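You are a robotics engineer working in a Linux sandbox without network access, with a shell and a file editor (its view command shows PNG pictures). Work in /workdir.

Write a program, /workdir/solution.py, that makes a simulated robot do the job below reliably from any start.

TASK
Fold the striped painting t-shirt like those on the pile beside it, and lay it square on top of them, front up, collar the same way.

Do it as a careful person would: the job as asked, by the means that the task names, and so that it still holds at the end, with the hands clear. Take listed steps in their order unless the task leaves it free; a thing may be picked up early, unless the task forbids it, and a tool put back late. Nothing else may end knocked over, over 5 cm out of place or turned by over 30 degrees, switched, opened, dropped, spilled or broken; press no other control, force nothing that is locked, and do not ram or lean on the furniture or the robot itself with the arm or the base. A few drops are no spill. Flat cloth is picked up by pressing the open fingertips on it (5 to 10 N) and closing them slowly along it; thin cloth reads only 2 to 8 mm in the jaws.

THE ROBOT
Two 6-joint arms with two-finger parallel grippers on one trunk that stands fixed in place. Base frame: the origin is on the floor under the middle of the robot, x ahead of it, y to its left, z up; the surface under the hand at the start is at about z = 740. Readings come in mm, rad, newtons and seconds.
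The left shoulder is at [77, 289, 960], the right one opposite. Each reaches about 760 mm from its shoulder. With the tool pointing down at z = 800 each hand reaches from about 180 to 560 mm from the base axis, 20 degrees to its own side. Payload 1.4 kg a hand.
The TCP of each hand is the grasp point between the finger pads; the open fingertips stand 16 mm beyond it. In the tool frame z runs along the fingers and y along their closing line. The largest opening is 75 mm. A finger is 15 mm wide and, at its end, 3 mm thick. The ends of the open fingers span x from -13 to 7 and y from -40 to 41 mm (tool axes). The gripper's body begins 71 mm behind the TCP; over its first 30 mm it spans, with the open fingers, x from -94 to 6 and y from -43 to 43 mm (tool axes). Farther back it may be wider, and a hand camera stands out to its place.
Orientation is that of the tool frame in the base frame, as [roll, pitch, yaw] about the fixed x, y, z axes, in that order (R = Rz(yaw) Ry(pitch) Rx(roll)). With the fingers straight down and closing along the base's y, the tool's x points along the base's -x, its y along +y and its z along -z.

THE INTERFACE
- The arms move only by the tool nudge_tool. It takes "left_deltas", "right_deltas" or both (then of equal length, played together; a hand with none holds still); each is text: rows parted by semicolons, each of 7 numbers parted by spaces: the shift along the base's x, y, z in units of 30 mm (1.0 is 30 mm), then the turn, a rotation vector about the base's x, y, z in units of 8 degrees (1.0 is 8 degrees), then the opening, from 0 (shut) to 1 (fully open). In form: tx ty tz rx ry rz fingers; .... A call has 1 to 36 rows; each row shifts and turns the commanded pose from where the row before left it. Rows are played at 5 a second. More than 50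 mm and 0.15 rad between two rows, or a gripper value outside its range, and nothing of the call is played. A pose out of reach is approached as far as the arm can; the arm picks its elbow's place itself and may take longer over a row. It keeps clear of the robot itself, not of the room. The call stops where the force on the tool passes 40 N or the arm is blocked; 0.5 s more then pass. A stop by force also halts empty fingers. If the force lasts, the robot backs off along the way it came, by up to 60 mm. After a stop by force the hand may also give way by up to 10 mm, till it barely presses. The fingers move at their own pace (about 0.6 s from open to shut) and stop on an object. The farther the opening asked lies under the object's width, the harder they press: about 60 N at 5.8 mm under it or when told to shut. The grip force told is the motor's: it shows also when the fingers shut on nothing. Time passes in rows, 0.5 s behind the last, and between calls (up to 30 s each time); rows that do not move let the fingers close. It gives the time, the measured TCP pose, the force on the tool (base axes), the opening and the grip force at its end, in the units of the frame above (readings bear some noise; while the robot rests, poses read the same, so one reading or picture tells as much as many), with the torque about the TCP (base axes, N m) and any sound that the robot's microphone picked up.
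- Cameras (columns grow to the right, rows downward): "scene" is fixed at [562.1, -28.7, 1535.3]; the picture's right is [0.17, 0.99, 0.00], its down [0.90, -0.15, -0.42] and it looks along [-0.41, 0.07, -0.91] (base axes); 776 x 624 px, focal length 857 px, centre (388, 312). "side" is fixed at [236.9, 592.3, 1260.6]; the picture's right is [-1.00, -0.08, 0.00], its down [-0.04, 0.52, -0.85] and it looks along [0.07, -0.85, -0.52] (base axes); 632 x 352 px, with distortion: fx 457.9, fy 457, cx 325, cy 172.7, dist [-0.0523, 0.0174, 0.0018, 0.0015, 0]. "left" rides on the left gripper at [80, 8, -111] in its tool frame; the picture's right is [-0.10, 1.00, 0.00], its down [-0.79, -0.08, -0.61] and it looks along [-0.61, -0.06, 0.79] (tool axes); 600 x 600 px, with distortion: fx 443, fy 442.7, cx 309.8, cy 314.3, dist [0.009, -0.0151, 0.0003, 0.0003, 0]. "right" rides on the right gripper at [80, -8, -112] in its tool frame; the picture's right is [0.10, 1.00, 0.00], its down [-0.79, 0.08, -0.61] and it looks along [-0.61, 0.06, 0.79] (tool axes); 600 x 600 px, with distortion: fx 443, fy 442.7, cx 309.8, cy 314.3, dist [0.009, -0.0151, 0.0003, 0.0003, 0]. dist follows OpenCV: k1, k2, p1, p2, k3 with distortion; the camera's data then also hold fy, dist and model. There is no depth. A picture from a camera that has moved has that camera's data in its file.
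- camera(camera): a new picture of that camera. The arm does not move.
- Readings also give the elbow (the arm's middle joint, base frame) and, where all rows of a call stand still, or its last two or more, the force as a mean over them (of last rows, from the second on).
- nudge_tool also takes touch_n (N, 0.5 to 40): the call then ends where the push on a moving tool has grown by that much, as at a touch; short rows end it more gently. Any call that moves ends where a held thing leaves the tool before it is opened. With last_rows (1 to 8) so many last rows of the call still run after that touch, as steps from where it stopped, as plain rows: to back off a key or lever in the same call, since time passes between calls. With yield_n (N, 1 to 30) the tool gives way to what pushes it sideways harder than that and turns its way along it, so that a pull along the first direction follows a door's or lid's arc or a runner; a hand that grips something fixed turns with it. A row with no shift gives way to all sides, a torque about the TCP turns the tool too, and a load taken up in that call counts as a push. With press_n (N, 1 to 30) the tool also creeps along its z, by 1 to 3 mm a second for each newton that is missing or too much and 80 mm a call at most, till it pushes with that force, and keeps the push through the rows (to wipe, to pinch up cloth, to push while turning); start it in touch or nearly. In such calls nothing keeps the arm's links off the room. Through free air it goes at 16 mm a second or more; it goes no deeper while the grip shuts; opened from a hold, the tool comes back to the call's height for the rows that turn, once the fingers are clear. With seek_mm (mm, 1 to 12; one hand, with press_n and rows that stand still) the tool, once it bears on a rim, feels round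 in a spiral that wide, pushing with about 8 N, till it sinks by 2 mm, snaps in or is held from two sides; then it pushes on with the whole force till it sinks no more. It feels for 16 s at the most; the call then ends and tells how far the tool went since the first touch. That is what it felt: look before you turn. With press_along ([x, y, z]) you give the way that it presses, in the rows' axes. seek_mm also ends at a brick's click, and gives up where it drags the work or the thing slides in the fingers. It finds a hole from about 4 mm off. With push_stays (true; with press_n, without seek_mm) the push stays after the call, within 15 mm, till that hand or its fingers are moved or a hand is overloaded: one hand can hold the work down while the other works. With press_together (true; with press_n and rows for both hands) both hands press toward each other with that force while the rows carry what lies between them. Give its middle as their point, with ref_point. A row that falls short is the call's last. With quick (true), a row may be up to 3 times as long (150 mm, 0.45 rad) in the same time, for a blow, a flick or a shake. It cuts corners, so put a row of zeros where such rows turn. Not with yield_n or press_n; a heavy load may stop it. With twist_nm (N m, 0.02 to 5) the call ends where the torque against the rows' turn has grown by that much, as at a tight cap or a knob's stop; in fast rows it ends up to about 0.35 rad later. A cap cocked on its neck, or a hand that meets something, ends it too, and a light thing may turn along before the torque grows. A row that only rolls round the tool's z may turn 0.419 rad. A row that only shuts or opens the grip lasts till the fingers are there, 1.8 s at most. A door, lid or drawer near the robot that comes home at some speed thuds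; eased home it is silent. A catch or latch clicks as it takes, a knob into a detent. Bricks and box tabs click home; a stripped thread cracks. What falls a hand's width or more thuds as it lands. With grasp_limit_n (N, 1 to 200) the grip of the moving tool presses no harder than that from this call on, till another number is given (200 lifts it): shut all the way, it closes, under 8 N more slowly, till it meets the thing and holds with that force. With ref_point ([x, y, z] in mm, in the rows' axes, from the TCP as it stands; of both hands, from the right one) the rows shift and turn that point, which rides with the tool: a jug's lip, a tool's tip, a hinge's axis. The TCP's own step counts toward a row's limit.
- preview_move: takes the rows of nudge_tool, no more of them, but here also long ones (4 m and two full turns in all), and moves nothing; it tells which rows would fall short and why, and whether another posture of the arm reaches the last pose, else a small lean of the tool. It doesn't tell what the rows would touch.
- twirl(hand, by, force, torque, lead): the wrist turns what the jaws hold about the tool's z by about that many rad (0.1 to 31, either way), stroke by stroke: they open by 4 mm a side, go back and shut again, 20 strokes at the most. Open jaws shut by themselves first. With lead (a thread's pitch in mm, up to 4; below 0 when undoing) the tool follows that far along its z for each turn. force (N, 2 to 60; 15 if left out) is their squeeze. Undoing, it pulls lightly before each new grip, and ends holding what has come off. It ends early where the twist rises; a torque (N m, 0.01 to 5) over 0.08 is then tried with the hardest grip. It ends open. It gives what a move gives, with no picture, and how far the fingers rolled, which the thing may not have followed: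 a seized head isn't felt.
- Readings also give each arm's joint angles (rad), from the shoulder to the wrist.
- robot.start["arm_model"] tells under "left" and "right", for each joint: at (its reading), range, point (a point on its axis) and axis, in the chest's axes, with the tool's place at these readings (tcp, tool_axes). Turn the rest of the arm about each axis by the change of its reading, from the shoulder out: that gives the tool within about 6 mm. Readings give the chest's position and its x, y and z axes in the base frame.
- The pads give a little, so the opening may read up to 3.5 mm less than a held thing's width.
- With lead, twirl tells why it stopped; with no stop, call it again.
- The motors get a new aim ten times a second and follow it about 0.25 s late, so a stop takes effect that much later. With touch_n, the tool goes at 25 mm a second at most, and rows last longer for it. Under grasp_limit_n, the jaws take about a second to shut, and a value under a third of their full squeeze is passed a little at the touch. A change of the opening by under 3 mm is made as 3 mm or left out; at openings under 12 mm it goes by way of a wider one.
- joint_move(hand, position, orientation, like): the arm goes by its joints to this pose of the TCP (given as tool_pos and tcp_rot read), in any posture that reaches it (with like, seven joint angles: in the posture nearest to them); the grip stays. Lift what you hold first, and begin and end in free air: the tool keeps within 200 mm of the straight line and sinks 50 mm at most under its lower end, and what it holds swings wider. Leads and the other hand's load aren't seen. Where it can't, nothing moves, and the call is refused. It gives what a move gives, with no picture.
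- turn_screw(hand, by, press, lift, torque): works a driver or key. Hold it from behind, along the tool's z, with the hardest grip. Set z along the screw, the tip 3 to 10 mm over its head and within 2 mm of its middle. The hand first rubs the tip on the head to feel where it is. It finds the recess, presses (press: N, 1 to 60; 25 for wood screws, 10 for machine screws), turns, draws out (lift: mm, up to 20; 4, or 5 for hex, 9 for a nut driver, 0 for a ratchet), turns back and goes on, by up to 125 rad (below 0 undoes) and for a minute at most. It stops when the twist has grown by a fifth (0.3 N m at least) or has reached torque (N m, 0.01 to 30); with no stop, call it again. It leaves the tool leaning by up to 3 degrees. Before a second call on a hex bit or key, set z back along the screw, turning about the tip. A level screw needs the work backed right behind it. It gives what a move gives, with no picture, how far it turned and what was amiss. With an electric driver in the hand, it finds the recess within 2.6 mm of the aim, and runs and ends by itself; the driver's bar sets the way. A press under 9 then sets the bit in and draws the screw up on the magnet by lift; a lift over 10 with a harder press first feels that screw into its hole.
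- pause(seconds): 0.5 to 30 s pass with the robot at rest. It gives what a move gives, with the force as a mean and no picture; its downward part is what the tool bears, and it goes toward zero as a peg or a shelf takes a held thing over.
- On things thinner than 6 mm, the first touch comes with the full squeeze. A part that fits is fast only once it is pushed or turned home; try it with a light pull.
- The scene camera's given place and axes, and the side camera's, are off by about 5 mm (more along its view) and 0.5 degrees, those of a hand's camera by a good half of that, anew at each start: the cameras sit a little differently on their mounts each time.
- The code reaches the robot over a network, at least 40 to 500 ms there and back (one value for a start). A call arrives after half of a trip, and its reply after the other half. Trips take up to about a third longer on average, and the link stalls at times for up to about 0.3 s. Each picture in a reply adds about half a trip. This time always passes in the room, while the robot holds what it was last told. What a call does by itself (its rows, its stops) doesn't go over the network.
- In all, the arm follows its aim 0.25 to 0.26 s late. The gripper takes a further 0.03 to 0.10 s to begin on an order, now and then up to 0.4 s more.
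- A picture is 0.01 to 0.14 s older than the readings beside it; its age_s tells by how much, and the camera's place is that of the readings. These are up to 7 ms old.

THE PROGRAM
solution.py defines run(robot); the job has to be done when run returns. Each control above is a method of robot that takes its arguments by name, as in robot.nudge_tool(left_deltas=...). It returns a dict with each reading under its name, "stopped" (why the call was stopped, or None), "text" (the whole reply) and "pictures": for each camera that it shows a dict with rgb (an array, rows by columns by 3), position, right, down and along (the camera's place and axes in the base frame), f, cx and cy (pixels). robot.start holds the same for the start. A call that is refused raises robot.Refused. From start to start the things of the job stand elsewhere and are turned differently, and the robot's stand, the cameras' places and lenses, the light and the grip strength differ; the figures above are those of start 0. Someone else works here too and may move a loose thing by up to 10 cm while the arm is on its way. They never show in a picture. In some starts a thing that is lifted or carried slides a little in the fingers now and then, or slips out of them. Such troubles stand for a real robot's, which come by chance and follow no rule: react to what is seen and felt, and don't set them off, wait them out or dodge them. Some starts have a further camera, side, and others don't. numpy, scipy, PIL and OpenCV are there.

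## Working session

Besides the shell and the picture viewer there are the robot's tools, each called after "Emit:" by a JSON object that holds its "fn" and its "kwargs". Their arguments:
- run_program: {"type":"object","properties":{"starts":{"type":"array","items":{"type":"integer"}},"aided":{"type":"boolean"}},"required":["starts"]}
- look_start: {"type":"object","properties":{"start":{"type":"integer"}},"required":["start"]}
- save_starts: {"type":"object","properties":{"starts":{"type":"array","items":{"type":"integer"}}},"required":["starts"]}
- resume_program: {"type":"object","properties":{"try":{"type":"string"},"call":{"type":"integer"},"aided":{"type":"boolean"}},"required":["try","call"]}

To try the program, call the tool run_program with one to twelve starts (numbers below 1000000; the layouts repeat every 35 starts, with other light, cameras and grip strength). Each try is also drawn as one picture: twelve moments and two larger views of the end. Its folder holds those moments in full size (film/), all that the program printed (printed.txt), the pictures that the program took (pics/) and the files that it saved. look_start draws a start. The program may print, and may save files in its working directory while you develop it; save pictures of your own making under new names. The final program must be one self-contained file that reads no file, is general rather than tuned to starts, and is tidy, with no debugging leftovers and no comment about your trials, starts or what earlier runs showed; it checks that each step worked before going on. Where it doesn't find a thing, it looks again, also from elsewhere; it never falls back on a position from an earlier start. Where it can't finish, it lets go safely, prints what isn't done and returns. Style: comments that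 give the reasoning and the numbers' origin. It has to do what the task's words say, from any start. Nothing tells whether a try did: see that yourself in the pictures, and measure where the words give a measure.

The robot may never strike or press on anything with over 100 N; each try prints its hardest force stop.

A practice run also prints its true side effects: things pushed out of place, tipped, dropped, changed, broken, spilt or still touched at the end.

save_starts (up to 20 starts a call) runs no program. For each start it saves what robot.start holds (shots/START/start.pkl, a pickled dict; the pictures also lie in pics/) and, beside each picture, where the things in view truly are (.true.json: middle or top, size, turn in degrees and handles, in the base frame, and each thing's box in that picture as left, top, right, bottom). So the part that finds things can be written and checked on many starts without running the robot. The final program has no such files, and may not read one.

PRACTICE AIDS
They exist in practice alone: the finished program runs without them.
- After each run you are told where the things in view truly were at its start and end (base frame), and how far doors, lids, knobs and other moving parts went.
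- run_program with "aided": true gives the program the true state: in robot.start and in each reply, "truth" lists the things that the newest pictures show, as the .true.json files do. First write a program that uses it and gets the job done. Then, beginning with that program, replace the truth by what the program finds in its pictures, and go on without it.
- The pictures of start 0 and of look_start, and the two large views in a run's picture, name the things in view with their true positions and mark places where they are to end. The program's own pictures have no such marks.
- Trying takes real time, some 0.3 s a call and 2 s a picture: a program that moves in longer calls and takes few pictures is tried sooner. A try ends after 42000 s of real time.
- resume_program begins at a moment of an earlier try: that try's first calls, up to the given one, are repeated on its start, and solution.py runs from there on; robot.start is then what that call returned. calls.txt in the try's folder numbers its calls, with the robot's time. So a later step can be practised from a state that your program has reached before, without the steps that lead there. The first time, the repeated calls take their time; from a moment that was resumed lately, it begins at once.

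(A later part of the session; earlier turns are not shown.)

View /tmp/a.png

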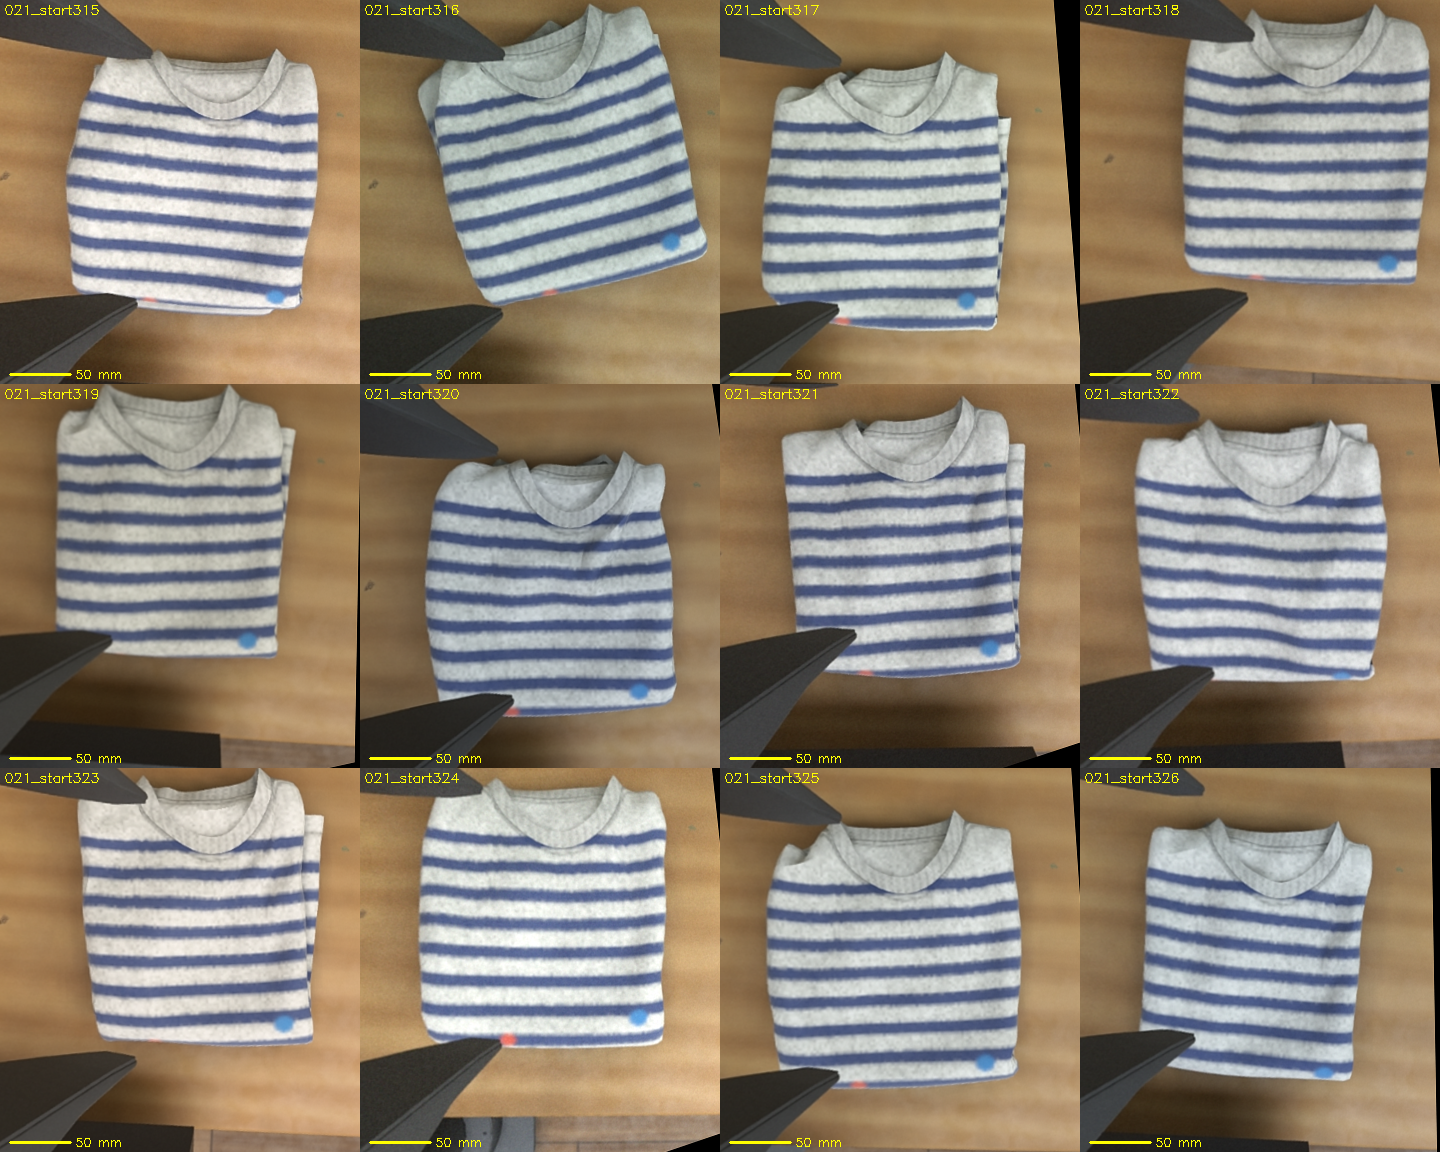

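```bash
cd /workdir; wc -l solution.py dev/f10.py dev/a4.py dev/s4.py; cat dev/f10.py
```

```text
  1172 solution.py
   611 dev/f10.py
   364 dev/a4.py
   276 dev/s4.py
  2423 total
DRY = globals().get('DRY', False)                                                       #DEV
NTOP, TRUTH = [0], {}                                                                   #DEV
def note(reply):                                                                        #DEV
    for t in reply.get('truth') or []:                                                  #DEV
        if isinstance(t, dict): TRUTH[t['name'] + ('' if 'corners' in t else ' up' if t['centre'][2] > 760 else ' low')] = t   #DEV
    return reply                                                                        #DEV
def truth(tag):                                                                         #DEV
    for n, t in sorted(TRUTH.items()):                                                  #DEV
        if 'shirt' in n: log('    TRUTH', tag, n[-4:], *[np.array(t[k]).ravel().round() for k in ('centre', 'yaw', 'tilt', 'own_corners', 'neck', 'top_z') if k in t])   #DEV
    TRUTH.clear()                                                                       #DEV
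def pics(arms, *cs):                                                                    #DEV
    for c in cs:                                                                        #DEV
        try: note(arms.robot.camera(camera=c))                                          #DEV
        except arms.robot.Refused: pass                                                 #DEV
def savetop(arms, views, z, name, region=None):                                         #DEV
    W = np.array([v.from_above(cv2.erode(np.float32(v.marks != 0), disc(3)) + .002, arms.errors, z) for v in views])   #DEV
    W = W / np.array([1 + (np.linalg.norm(GRID - v.camera(arms.errors)[0][:2], axis=2) / 200) ** 6 for v in views])   #DEV
    im = (np.array([v.from_above(v.rgb, arms.errors, z) for v in views]) * W[..., None]).sum(0) / (W.sum(0)[..., None] + 1e-12)   #DEV
    im = cv2.resize(np.uint8(np.clip(im, 0, 255)), None, fx=2, fy=2, interpolation=cv2.INTER_CUBIC)   #DEV
    if region is not None: cv2.drawContours(im, [2 * c for c in cv2.findContours(region, 0, 1)[0]], -1, (0, 255, 0), 1)   #DEV
    NTOP[0] += 1; cv2.imwrite('top%02d_%s.png' % (NTOP[0], name), im[::-1, ::-1, ::-1])   #DEV
    pickle.dump((arms.errors, [(v.hand, v.tcp, v.axes) for v in views]), open('top%02d.pkl' % NTOP[0], 'wb'))   #DEV
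FAKE = {}                                                                               #DEV
# --------------------------------------------------------------------------------------
# Looking
# --------------------------------------------------------------------------------------

def pair(middle, z, angle, span):
    """Places for both hands, the left one on the side that the angle points to."""
    return at(middle + np.outer([0.5, -0.5], span * heading(angle)), z)


def snap(arms, hands=(LEFT, RIGHT)):
    """A new view from each of these hands."""
    pictures = [arms.robot.camera(camera=HANDS[k])["pictures"][HANDS[k]] for k in hands]
    return [View(k, picture, *arms.measured(), arms.widths()[k])
            for k, picture in zip(hands, pictures)]


def look(arms, middle, angle, span, gaps):
    """Views from both sides of a place, from 260 mm up, where the two cameras together
    cover a whole shirt. The fingers hide a part of each, and another part with another gap."""
    tips, views = pair(middle, TABLE + 260, angle + 90, span), []
    for gap in gaps:
        arms.move(aim(tips, np.add([-90, 90], angle), 0, 0, gap, 0), tag='look')
        views += snap(arms)
    return views


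def look_down(arms, places):
    """Views from the right hand alone, the only one that reaches over the pile. At this
    height it does not reach beyond x = 400."""
    arms.move(aim([360, 240, 1000], -45, 0, 0, hand=LEFT), tag='aside')
    views = []
    for x, y in places:
        arms.move(aim([min(x, 400), y, 1045], 90, -20, 0, OPEN, hand=RIGHT), tag='see pile')
        views += snap(arms, [RIGHT])
    return views


def find_shirt(arms):
    """The flat shirt's pose, and the views that show it. Its outline also calibrates the
    hands, so it is seen in postures like those of the work: each hand once far out."""
    for middle in ([410, 30], [410, 130], [380, -80]):
        views = look(arms, middle, 0, 410, [OPEN])
        pose = search(table_map(views, arms.errors, TABLE + 2), SHIRT, range(-180, 180, 6))
        arms.move(aim([[540, 210, 880], [350, 60, 900]], [-45, 30], [15, 20], 0), tag='cal')
        views += snap(arms)
        arms.move(aim([[400, 190, 950], [400, -130, 950]], [-20, 20], 0, 0),
                  aim([[390, 10, 900], [520, -130, 880]], [-45, 45], [25, 15], 0), tag='cal')
        views += snap(arms)
        if DRY: return TRUE.copy(), views                                               #DEV
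        # The second fit starts near the answer, and so is not led off by other edges.
        pose, errors = fit_shirt(views, *fit_shirt(views, pose, arms.errors))
        seen, alike = agreement(table_map(views, errors, TABLE + 2), filled(placed(SHIRT, pose)))
        log('    SHIRT', pose, 'agree %.2f %.2f' % (seen, alike), np.degrees(errors[:, :6]).ravel()); truth('shirt')   #DEV
        if seen > 0.5 and alike > 0.88:
            arms.errors = errors
            savetop(arms, views, TABLE + 2, 'cal', filled(placed(SHIRT, pose)))          #DEV
            return pose, views
    raise Trouble("no shirt lies flat on the table")


def find_pile(arms, shirt, expected=None):
    """The pile as (x, y, angle of its collar, length, width). Shirt is the region of the map
    to leave out, or None once it lies on the pile. The pile is looked for where it is
    expected, then ever farther round."""
    tours = [[(370, -300), (370, -470)], [(300, -570), (400, -390), (400, -180)]]
    z, size = PILE_RIM, np.array([228.0, 188.0])      # half the shirt's length, by 188
    if expected is not None:
        tours.insert(0, expected[:2] + [(20, 0), (20, -70)])
        size = expected[3:]
    if shirt is None:
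        # With the new shirt on top the outline is widest higher up, and looks a little larger.
        z, size, shirt = PILE_TOP, size + [8, 20], np.zeros(GRID.shape[:2], np.uint8)
    views = []
    for tour in tours:
        views += look_down(arms, tour)
        if DRY: return FAKE['pile'].copy()                                              #DEV
        marks = table_map(views, arms.errors, z) * (1 - cv2.dilate(shirt, disc(9)))
        pose = search(marks, FOLDED * size, range(0, 180, 6))
        # The outline is nearly the same all four ways round, but the collar's end is plain.
        ways = pose[2] + np.arange(4) * 90
        end = [(68, -55), (90, -55), (90, 55), (68, 55)]
        blue = np.array([striped(views, arms.errors, z, placed(end, np.r_[pose[:2], way]))
                         for way in ways])
        way = (ways[(blue - np.roll(blue, 2)).argmin()] + 180) % 360 - 180
        pose = search(marks, FOLDED * size, way + np.arange(-12, 13, 4))
        pile = fit_pile(views, arms.errors, np.r_[pose, size], z)
        seen, alike = agreement(marks, filled(placed(FOLDED * pile[3:], pile)))
        log('    PILE', pile, 'meant', expected, 'agree %.2f %.2f stripes' % (seen, alike), (blue * 1000).round()); truth('pile'); savetop(arms, views, z + 10, 'pile', filled(placed(FOLDED * pile[3:], pile)))   #DEV
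        if seen > 0.55 and alike > 0.75:
            return pile if expected is None else np.r_[pile[:3], expected[3:]]
    raise Trouble("the pile is not to be seen on the right")


def survey(arms, frame, pile):
    """The shape of the partly folded shirt, which was laid down at the frame."""
    for shift in ([0, 0], [-30, -70], [-30, 70]):
        views = look(arms, placed((-135, 145), frame) + shift, frame[2], 470, [0, OPEN])
        marks = table_map(views, arms.errors, TABLE + 7)
        marks[filled(placed(FOLDED * (pile[3:] + 24), pile)) > 0] = -1
        region = cloth_region(marks, placed((-70, 170), frame))
        if DRY: region = filled(placed(np.array(FAKE['shape'], float), frame))           #DEV
        seen, _ = agreement(marks, region)
        pics(arms, 'scene', 'side'); savetop(arms, views, TABLE + 10, 'shape', region); log('    seen %.2f area %.0f' % (seen, region.sum() * CELL ** 2)); truth('shape')   #DEV
        if DRY: seen = 1                                                                 #DEV
        # Even as a strip it covers more than 400 by 150 mm, and it keeps its length of 445.
        if seen > 0.9 and region.sum() * CELL ** 2 > 400 * 150:
            shape = Shape(region, frame[2])
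            s = shape; log('    SHAPE angle %.1f' % s.angle, 'ends', s.ends, 'corners', s.corners(0).ravel(), s.corners(1).ravel(), 'widths', s.widths())   #DEV
            if abs(np.ptp(shape.ends) - 445) < 45:
                return shape
    raise Trouble("the shirt does not lie as it should")


def find_hem(arms, pile, expected):
    """The far corner of the dragged strip's hem, in the pile's axes. Only the right hand
    sees it, past the cloth that it holds. Unless bare table shows beside the corner, the
    corner is hidden, and what is expected of it is returned."""
    views = snap(arms, [RIGHT])
    marks = table_map(views, arms.errors, TABLE + 7)
    region = cloth_region(marks, placed(expected + [-40, 45], pile))
    savetop(arms, views, TABLE + 7, 'hem', region); truth('hem')                         #DEV
    along, across = local(GRID[region > 0], pile).T
    end = along[abs(across + 45) < 30].max(initial=0)
    far = across[abs(along - end + 35) < 15].min(initial=0)
    beside = marks[filled(placed([(end - back, far - out) for back, out in
                                  ((20, 5), (50, 5), (50, 15), (20, 15))], pile)) > 0]
    log('    HEM end %.0f expected %.0f swing %.0f beside %.2f' % (end, expected[0], far - expected[1], beside.mean()))   #DEV
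    seen = abs(end - expected[0]) < 50 and beside.sum() < -0.7 * beside.size
    return np.array([end, far]) if seen else expected


# --------------------------------------------------------------------------------------
# Handling cloth
# --------------------------------------------------------------------------------------

def pinch(arms, spots, angles, gap, force, via, check, shift=0, least=1.5):
    """Both hands press on the cloth at the spots and close, moving by the shift as they do.
    Check gets the views from just above and returns the spots, corrected; so does this. A
    grip thinner than least has too few layers, and is tried again, wider and harder."""
    shift = shift + np.zeros((2, 2))
    stages = ((spots, TABLE + 36, 0), (spots, TABLE, force), (spots + shift, TABLE, force))
    states = np.array([aim(at(xy, z), *angles, gap, -push * UP)[0] for xy, z, push in stages])
    angles = arms.ease(states, tied=False)[1, :, ANGLES]
    log('    pinch', spots.ravel(), angles.ravel())                                      #DEV
    # A pitched finger stands on an edge of its end, and a pressing arm draws in by 5 mm.
    lean = np.sin(np.radians(angles[:, 1]))
    z = TABLE + 1 + np.maximum(7 * lean, -16 * lean)
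    lead = (5 - 14 * np.maximum(lean, 0))[:, None] * unit(spots - BASES[:, :2])
    arms.move(via, aim(at(spots + lead, z + 36), *angles.T, gap), tag='hover')
    spots = check(snap(arms))
    hands, ends = np.array([LEFT, RIGHT]), spots + shift
    for more in (0, 2, 4):
        xy, low = (spots + lead)[hands], z[hands]
        again = [aim(at(xy, low + 2), push=0, hand=hands, rows=2),
                 aim(at(xy, low + 12), gap=gap + 3 * more, hand=hands, rows=3)] if more else []
        # The push is asked for only after a slow touch: a fast one peaks at over 40 N.
        arms.move(*again, aim(at(xy, low + 12), *angles[hands].T, hand=hands),
                  aim(at(xy, low), push=-UP, hand=hands, rows=3),
                  aim(push=-(force + more) * UP, hand=hands, rows=4), aim(),
                  aim(at((ends + lead)[hands], low), gap=0, hand=hands, rows=6), aim(), tag='pinch')
        pics(arms, 'left', 'right'); log('    GRIP', arms.widths(), 'lag', (spots + shift - arms.pose()[0][:, :2]).ravel())   #DEV
        # Friction may have held a hand back from where it was to close.
        ends = ends + 1.3 * np.clip(spots + shift - arms.pose()[0][:, :2], -15, 15)
        hands = np.flatnonzero(arms.widths() < least)
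        if not len(hands):
            break
    if arms.widths().min() < 1:
        raise Trouble("the fingers got no hold of the shirt")
    arms.holding = True
    return spots


def pinch_edge(arms, shape, near, inward, angles, force, via, depth=12, extra=0, least=1.5):
    """A grip on the very edge, which leaves no curl: one finger stands on the table outside
    it and sweeps it against the other, which stays on the cloth. For that the hand goes
    inward by nearly half its gap, and by the extra that it lags. Returns the grips."""
    gap, sweep = 44, 18
    inward = inward + np.zeros((2, 2))
    spots = np.array([shape.edge(*line) for line in zip(near, inward)]) + depth * inward
    log('    edge moved', ((spots - near) * inward).sum(1) - depth)                       #DEV

    def check(views):
        log('    HOVER agree %.2f %.2f' % agreement(table_map(views, arms.errors, TABLE + 5), shape.region))   #DEV
        if DRY: return spots                                                             #DEV
        if agreement(table_map(views, arms.errors, TABLE + 5), shape.region)[1] < 0.75:
            raise Trouble("the shirt has been moved")
        return spots

    shift = (sweep + np.reshape(extra, (-1, 1))) * inward
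    return pinch(arms, spots, angles, gap, force, via, check, shift, least) + sweep * inward


def release(arms, sweep=(0, 0)):
    """Open a little, so that the fingers miss the table, slip off the cloth and rise."""
    arms.holding = False
    pics(arms, 'scene', 'left', 'right')                                                 #DEV
    tips = arms.state[:, XYZ] + at(sweep, 0)
    arms.move(aim(gap=28), aim(tips, step=14), aim(tips + 70 * UP), tag='release')


def let_go(arms):
    """From anywhere: set down what is held, open, and rise clear of the things. Whatever
    stops one of these moves, the others are still tried."""
    tips = arms.state[:, XYZ] + 8 * UP
    if arms.holding:
        tips[:, 2] = np.minimum(tips[:, 2], PILE_TOP + 40)
    arms.holding = False
    lifted = at(tips, np.maximum(tips[:, 2], PILE_TOP + 100))
    for goal in (aim(tips, push=0, step=25, rows=2), aim(gap=40, rows=2), aim(lifted, step=25)):
        with contextlib.suppress(Trouble, arms.robot.Refused):
            arms.move(goal, tag='let go')


def slide_shirt(arms, pose, shift, inner):
    """Draw the flat shirt along under the open fingers, held as near the hem as the table
    allows. Friction holds the soft arms back by a twentieth of the way."""
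    lines = [placed([(a, side) for a in range(28, 300, 4)], pose) for side in (135, -135)]
< truncated lines 247-376 >
...r, far = (grip + shifts - BASES[RIGHT, :2] for grip in self.grips(pose))
            room = placed(SHIRT, pose)[:, 1].min() + shifts[:, 1] - pile[:, 1].max()
            # The right hand presses well up to 570 mm out. The left wrist must stay 80 mm
            # short of the right arm's plane, where that elbow is, and within its own reach.
            beyond = dot(near, heading(angle_of(far) + 90).T)[:, 0]
            near_x, near_y = (near + BASES[RIGHT, :2]).T
            lack = np.maximum([np.hypot(*far.T) - 570, 3 * (80 - beyond), -160 - near_y,
                               5 * (self.inner - near_x), 5 * (15 - room)], 0)
            # Cloth follows well toward the hem; sideways it is more apt to ruck.
            shift = shifts[((lack ** 2).sum(0) + shifts ** 2 @ [0.02, 0.4]).argmin()]
            log('    PLACE', shift, 'lack', lack[:, (shifts == shift).all(1)].ravel())   #DEV
            if np.hypot(*shift) < 28:       # so little the hands make up for by leaning
                return pose, views
            slide_shirt(self.arms, pose, shift, self.inner)
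        raise Trouble("the shirt stays out of reach")

    def fold_first_side(self):
        """Lift the shirt by its right fold line, turn it a quarter, and lay it down away
        from the robot. It then lies face down, collar to the right, that side folded in."""
        arms = self.arms
        pose, views = self.place_shirt()

        def check(close_views):
            if DRY: return self.grips(pose)                                              #DEV
            found, errors = fit_shirt(views + close_views, pose, arms.errors)
            marks = table_map(close_views, errors, TABLE + 2)
            log('    HOVER', found, 'agree %.2f %.2f' % agreement(marks, filled(placed(SHIRT, found))))   #DEV
            if agreement(marks, filled(placed(SHIRT, found)))[1] < 0.8:
                raise Trouble("the shirt has been moved")
            arms.errors = errors
            return self.grips(found)

        # Front and back together read 3 mm; with the front alone the shirt would shear.
        spots, yaw = self.grips(pose), pose[2] + np.array([-12, 10])
        via = aim(at(spots + [[30, 70], [0, -50]], 850), yaw, 0, 0, 46)
        middle = pinch(arms, spots, (yaw, 0, 0), 46, 9, via, check, least=2.4).mean(0)
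        span, first_yaw = np.hypot(*(spots[0] - spots[1])) + 2, arms.state[:, 3]

        def hold(middle, z, turned=1, pitch=0, **more):
            """The fold held taut, turned by this part of the quarter. High up, the wrists
            follow the turn only partly, and lean."""
            angle = (pose[2] + 180) * (1 - turned) + (self.frame[2] + 90) * turned
            last_yaw = np.array([-100, -73] if turned == 1 and z < 900 else [-80, -45])
            return aim(pair(middle, z, angle, span), first_yaw * (1 - turned) + last_yaw * turned,
                       pitch, 16 * (z > 1000), push=0, step=38, **more)

        def short_of_fold(way):
            return placed((-way, span / 2), self.frame)

        # The body hangs 240 mm from the grips, which take up 23 mm, and the sleeve 340 mm.
        # Lifted clear, the sleeve swings to the near side and touches down first.
        body = HALF_SHIRT[0][1] + self.pile[4] / 2 - 23
        laying = [hold(short_of_fold(290 - way), TABLE + z)
                  for way, z in lay_down(body, 285 - body)]
        arms.move(hold(middle, 785, 0, None, rows=2), hold(middle + [0, 50], 850, 0.2),
                  hold((middle + [380, 90]) / 2, 910, 0.42),
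                  hold(short_of_fold(150) - [20, 90], 970, 0.68),
                  hold(short_of_fold(302), TABLE + 345), hold(short_of_fold(327), TABLE + 352),
                  aim(), hold(short_of_fold(290), TABLE + body + 12), *laying,
                  hold(short_of_fold(0), TABLE + 22), tag='R1')
        release(arms)
        FAKE['shape'] = [(23, 386), (23, -40), (-120, -62), (-315, 47), (-262, 140), (-229, 125), (-229, 386)]   #DEV

    def fold_second_side(self):
        """Fold the near side over by its hem corner and its cuff, to the pile's width."""
        arms = self.arms
        shape = survey(arms, self.frame, self.pile)
        # With one side in, the hem is about 250 mm wide instead of 332.
        if shape.widths()[-1] > 295:
            raise Trouble("the first side does not stay folded")
        (near, end), (far, _) = shape.corners(1)
        outermost = shape.points @ [-1, -0.25]      # slanted, to pick the cuff's upper corner
        cuff = shape.points[outermost > outermost.max() - 3].mean(0)
        edges = np.array([(near, end - 13), cuff])
        # The strip is made 5 mm narrower than the pile: it spreads when it is folded in half.
        flaps = np.array([far, shape.sides(cuff[1])[1]]) - edges[:, 0] - self.pile[4] + [4, 6]
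        edges, yaw = edges @ shape.axes, shape.angle + np.array([-90, 90])
        log('    edges', edges.ravel(), 'flaps', flaps)                                   #DEV
        via = aim(at(edges + 30 * shape.across, 860), yaw, 0, 0, 44)
        grips = pinch_edge(arms, shape, edges, shape.across, (yaw, 0, 0), 7, via)
        # An edge travels twice its flap; the grips are 34 mm in, before and after. The arch
        # is flatter than a half circle, so that it does not lift the rest.
        ways = np.maximum(2 * flaps - 68, 10)
        arch = ((0.03, 0.13), (0.25, 0.31), (0.5, 0.36), (0.78, 0.23), (1, 0))
        arms.move(*[aim(at(grips + np.outer(part * ways, shape.across),
                           TABLE + np.array([14, 18]) + rise * ways), push=0, step=25)
                    for part, rise in arch], tag='S3')
        release(arms)
        FAKE['shape'] = [(23, 386), (23, -40), (-69, -64), (-161, -40), (-161, 386)]     #DEV
        self.strip = survey(arms, self.frame, self.pile)
        if self.strip.widths().max() > self.pile[4] + 40:
            raise Trouble("the second side does not stay folded")

    def carry(self, poses):
        """Slide the pile with both hands. The joints' friction takes an unknown part of the
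        squeeze, so each further clamp is firmer. Above 6 N it would tilt the light pile."""
        self.pile = poses[-1]
        carry_pile(self.arms, poses, self.squeeze)
        self.squeeze = min(self.squeeze + 0.8, 6)

    def push(self, x, y, angle):
        """Push the pile to this y, and as near to this x as a slant of 1 in 7 brings it."""
        pile, slant = self.pile, abs(y - self.pile[1]) / 7
        self.pile = np.r_[np.clip(x, pile[0] - slant, pile[0] + slant), y, angle, pile[3:]]
        push_pile(self.arms, pile, self.pile)

    def bring_pile(self, strip):
        """Set the pile in line with the strip, collar to collar, with 26 mm between them
        for the fingers."""
        arms, self.region = self.arms, strip.region
        middle = strip.sides(strip.ends.mean()).mean()
        goal = np.r_[[middle, strip.ends[0] - 26 - self.pile[3] / 2] @ strip.axes,
                     strip.angle + 90, self.pile[3:]]
        for left in range(6)[::-1]:
            pile = self.pile = find_pile(arms, self.region, self.pile)
            if self.home is None:
                self.home = pile
            # The fold goes by where the pile is seen, so it may be a little off the goal.
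            off = abs(np.r_[strip.axes @ (pile - goal)[:2], pile[2] - goal[2]])
            log('    OFF', strip.axes @ (pile - goal)[:2], pile[2] - goal[2])             #DEV
            if (off < np.multiply([10, 14, 3], 1 if left > 1 else 1.8)).all():
                return
            if pile[1] < TURN_Y - 35:
                self.push(pile[0], TURN_Y, pile[2])
            else:
                clear = goal - np.r_[36 * strip.along, 0, 0, 0]    # room for its corners to swing
                self.carry([pile, clear, goal] if off[2] > 15 else [pile, goal])
        raise Trouble("the pile could not be set in line with the shirt")

    def fold_onto_pile(self):
        """Drag the strip by its shoulders till the hem lies on the pile's collar end, then
        bring the shoulders back over it. That makes the last fold in place, front up."""
        arms = self.arms
        strip, self.strip = self.strip or survey(arms, self.frame, self.pile), None
        self.bring_pile(strip)
        pile = self.pile
        # Each corner is taken along its diagonal, and only just: a deep bite leaves a crease.
        # The right hand, stretched far out, lags more and must keep off the collar's tip.
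        corners = strip.corners(0)
        corners[:, 1] = corners[:, 1].mean() + np.array([0, 4])
        corners, yaw = corners @ strip.axes, np.array([-45, 42])
        angles = (strip.angle + yaw, [20, 8], 7)
        via = aim(at(corners + [[-30, 110], [0, 0]], 880), *angles, 44)
        grips = pinch_edge(arms, strip, corners, heading(strip.angle + yaw + 90).T, angles, 8, via,
                           depth=7, extra=[0, 6], least=1.75)
        middle, span = grips.mean(0), np.hypot(*(grips[0] - grips[1])) + 10
        aside = middle @ strip.across - strip.sides(strip.ends.mean()).mean()
        length = strip.ends[1] - middle @ strip.along
        skew = -np.diff(arms.pose()[0][:, :2] @ strip.along)[0]    # the left hand's, to the hem
        log('    S4 length %.0f span %.0f aside %.0f skew %.1f' % (length, span, aside, skew))   #DEV

        def hold(middle, z, slope, angle, yaw, pitch, roll=0, step=30, askew=0, **more):
            """The cloth leaves the hands at the slope: 0 is to the left, 90 is down."""
            run, drop = (skew + askew) * heading(slope)
            tips = pair(middle, z, angle + 180, span)
            tips += np.outer([0.5, -0.5], at(run * heading(angle + 90), -drop))
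            return aim(tips, np.add(angle, yaw), pitch, roll, push=0, step=step, **more)

        def over(way, z, slope, *angles, out=0, **more):
            """Over the pile, this far in from its collar end, and out from the robot. The
            upper half, 185 mm long, can go out only by turning about the fold."""
            return hold(placed((pile[3] / 2 - way, -aside - out), pile), PILE_TOP + z, slope,
                        pile[2] - 90, *angles, askew=-out * span / 185, **more)

        # Half way, the hem is still on the table, and shows how the strip is running.
        way, z = 105, 148
        arms.move(hold(middle, 785, 30, strip.angle, yaw, None, rows=2),
                  hold(middle - 12 * strip.along, 880, 50, strip.angle, yaw, [30, 12]),
                  over(0, z, 65, yaw, [45, 16]), over(way, z, 65, yaw, [55, 16], -5), tag='pull')
        expected = np.array([pile[3] / 2 - way + trail(length, PILE_TOP + z - TABLE),
                             -strip.widths()[-1] / 2])
        late, swing = find_hem(arms, pile, expected) - expected
        # The strip is stiff in its plane: one hand ahead by 1 mm swings the hem by 2 to 3 mm.
        skew += np.clip(0.45 * swing, -15, 15)
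        # The hem is to end 17 mm inside the tips of the pile's collar.
        way, z = 17 + trail(length, 255) + 0.7 * late, 255
        arms.move(over(135, 185, 65, yaw, [55, 16]), over(190, 240, 65, yaw, [55, 16], 0),
                  over(way, z, 65, yaw, [55, 16], step=22), tag='drag')
        pics(arms, 'scene', 'side', 'right'); truth('drag')                              #DEV
        # An arc about the pile's other end keeps the upper half taut; slack, it would kink.
        # It bows outward, so that the loose sleeve falls inside. The grips lie 55 to 60 mm
        # below the collar's tips, and end just above the layers.
        arms.move(over(238, 205, 90, yaw, [50, 15], out=8),
                  over(172, 182, 115, [-35, 42], [40, 15], -10, out=20),
                  over(127, 145, 135, [-20, 41], [30, 13], -22, out=22),
                  over(89, 100, 150, [-10, 40], [25, 12], -30, out=16),
                  over(59, 38, 170, [-10, 40], [20, 12], -30, out=1, step=22), tag='S4')
        self.region = None
        # Swept forward, the fingers lay the collar flat instead of leaving it standing.
        release(arms, 35 * heading(pile[2]))

    def check_stack(self):
        """See that the shirt keeps within the 25 mm allowed of the pile's edges."""
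        arms, pile = self.arms, self.pile
        views = look_down(arms, pile[:2] + [(0, 50), (10, -25), (20, -100)])
        if DRY: return                                                                   #DEV
        region = cloth_region(table_map(views, arms.errors, PILE_TOP + 18), pile[:2])
        points = local(GRID[region > 0], pile)
        pics(arms, 'scene', 'side'); truth('done')                                       #DEV
        log('    RESULT', points.min(0) + pile[3:] / 2, points.max(0) - pile[3:] / 2); savetop(arms, views, PILE_TOP + 20, 'done', filled(placed(FOLDED * pile[3:], pile)))   #DEV
        overhang = (abs(points) - pile[3:] / 2).max()
        if overhang > 25:
            raise Trouble("it stands out over the pile's edge by %.0f mm" % overhang)

    def return_pile(self):
        """Turn the pile back and push it to where it stood: if it can be, to within about
        half of the 50 mm and 30 degrees that are allowed."""
        arms, home = self.arms, self.home
        x = home[0] - 8       # both ways of moving it drift outward by about so much
        for left in range(6)[::-1]:
            pile = self.pile = find_pile(arms, self.region, self.pile)
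            off, within_reach = abs(pile - home), pile[1] > TURN_Y - 35
            # A push squares the pile by itself, but mends its x only a little.
            astray = (off[[0, 2]] > ([28, 16] if within_reach and left > 3 else [38, 22])).any()
            if not astray and off[1] < 20:
                return
            if left and astray and within_reach:
                self.carry([pile, np.r_[x, TURN_Y, home[2:]]])
            elif left:
                self.push(x, TURN_Y if astray else home[1], home[2])
        raise Trouble("it stays out of place")


def run(robot):
    if DRY: FAKE['pile'] = np.array([*PILE0[:2], 1, 227, 187.])                          #DEV
    log('VARIANT', {}); camera = robot.camera; robot.camera = lambda **k: note(camera(**k))   #DEV
    job = Job(robot)
    try:
        job.attempt(job.fold_first_side)
        job.attempt(job.fold_second_side)
        job.attempt(job.fold_onto_pile)
        job.attempt(job.check_stack, tries=1)
    except Trouble as trouble:
        log('FAILED', trouble)                                                           #DEV
        print("Not done: the shirt is not folded square on the pile (%s)." % trouble)
    if job.home is not None:
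        try:
            job.attempt(job.return_pile, tries=2)
        except Trouble as trouble:
            log('FAILED', trouble)                                                       #DEV
            print("Not done: the pile is not put back (%s)." % trouble)
        with contextlib.suppress(Trouble): job.check_stack()                             #DEV
```

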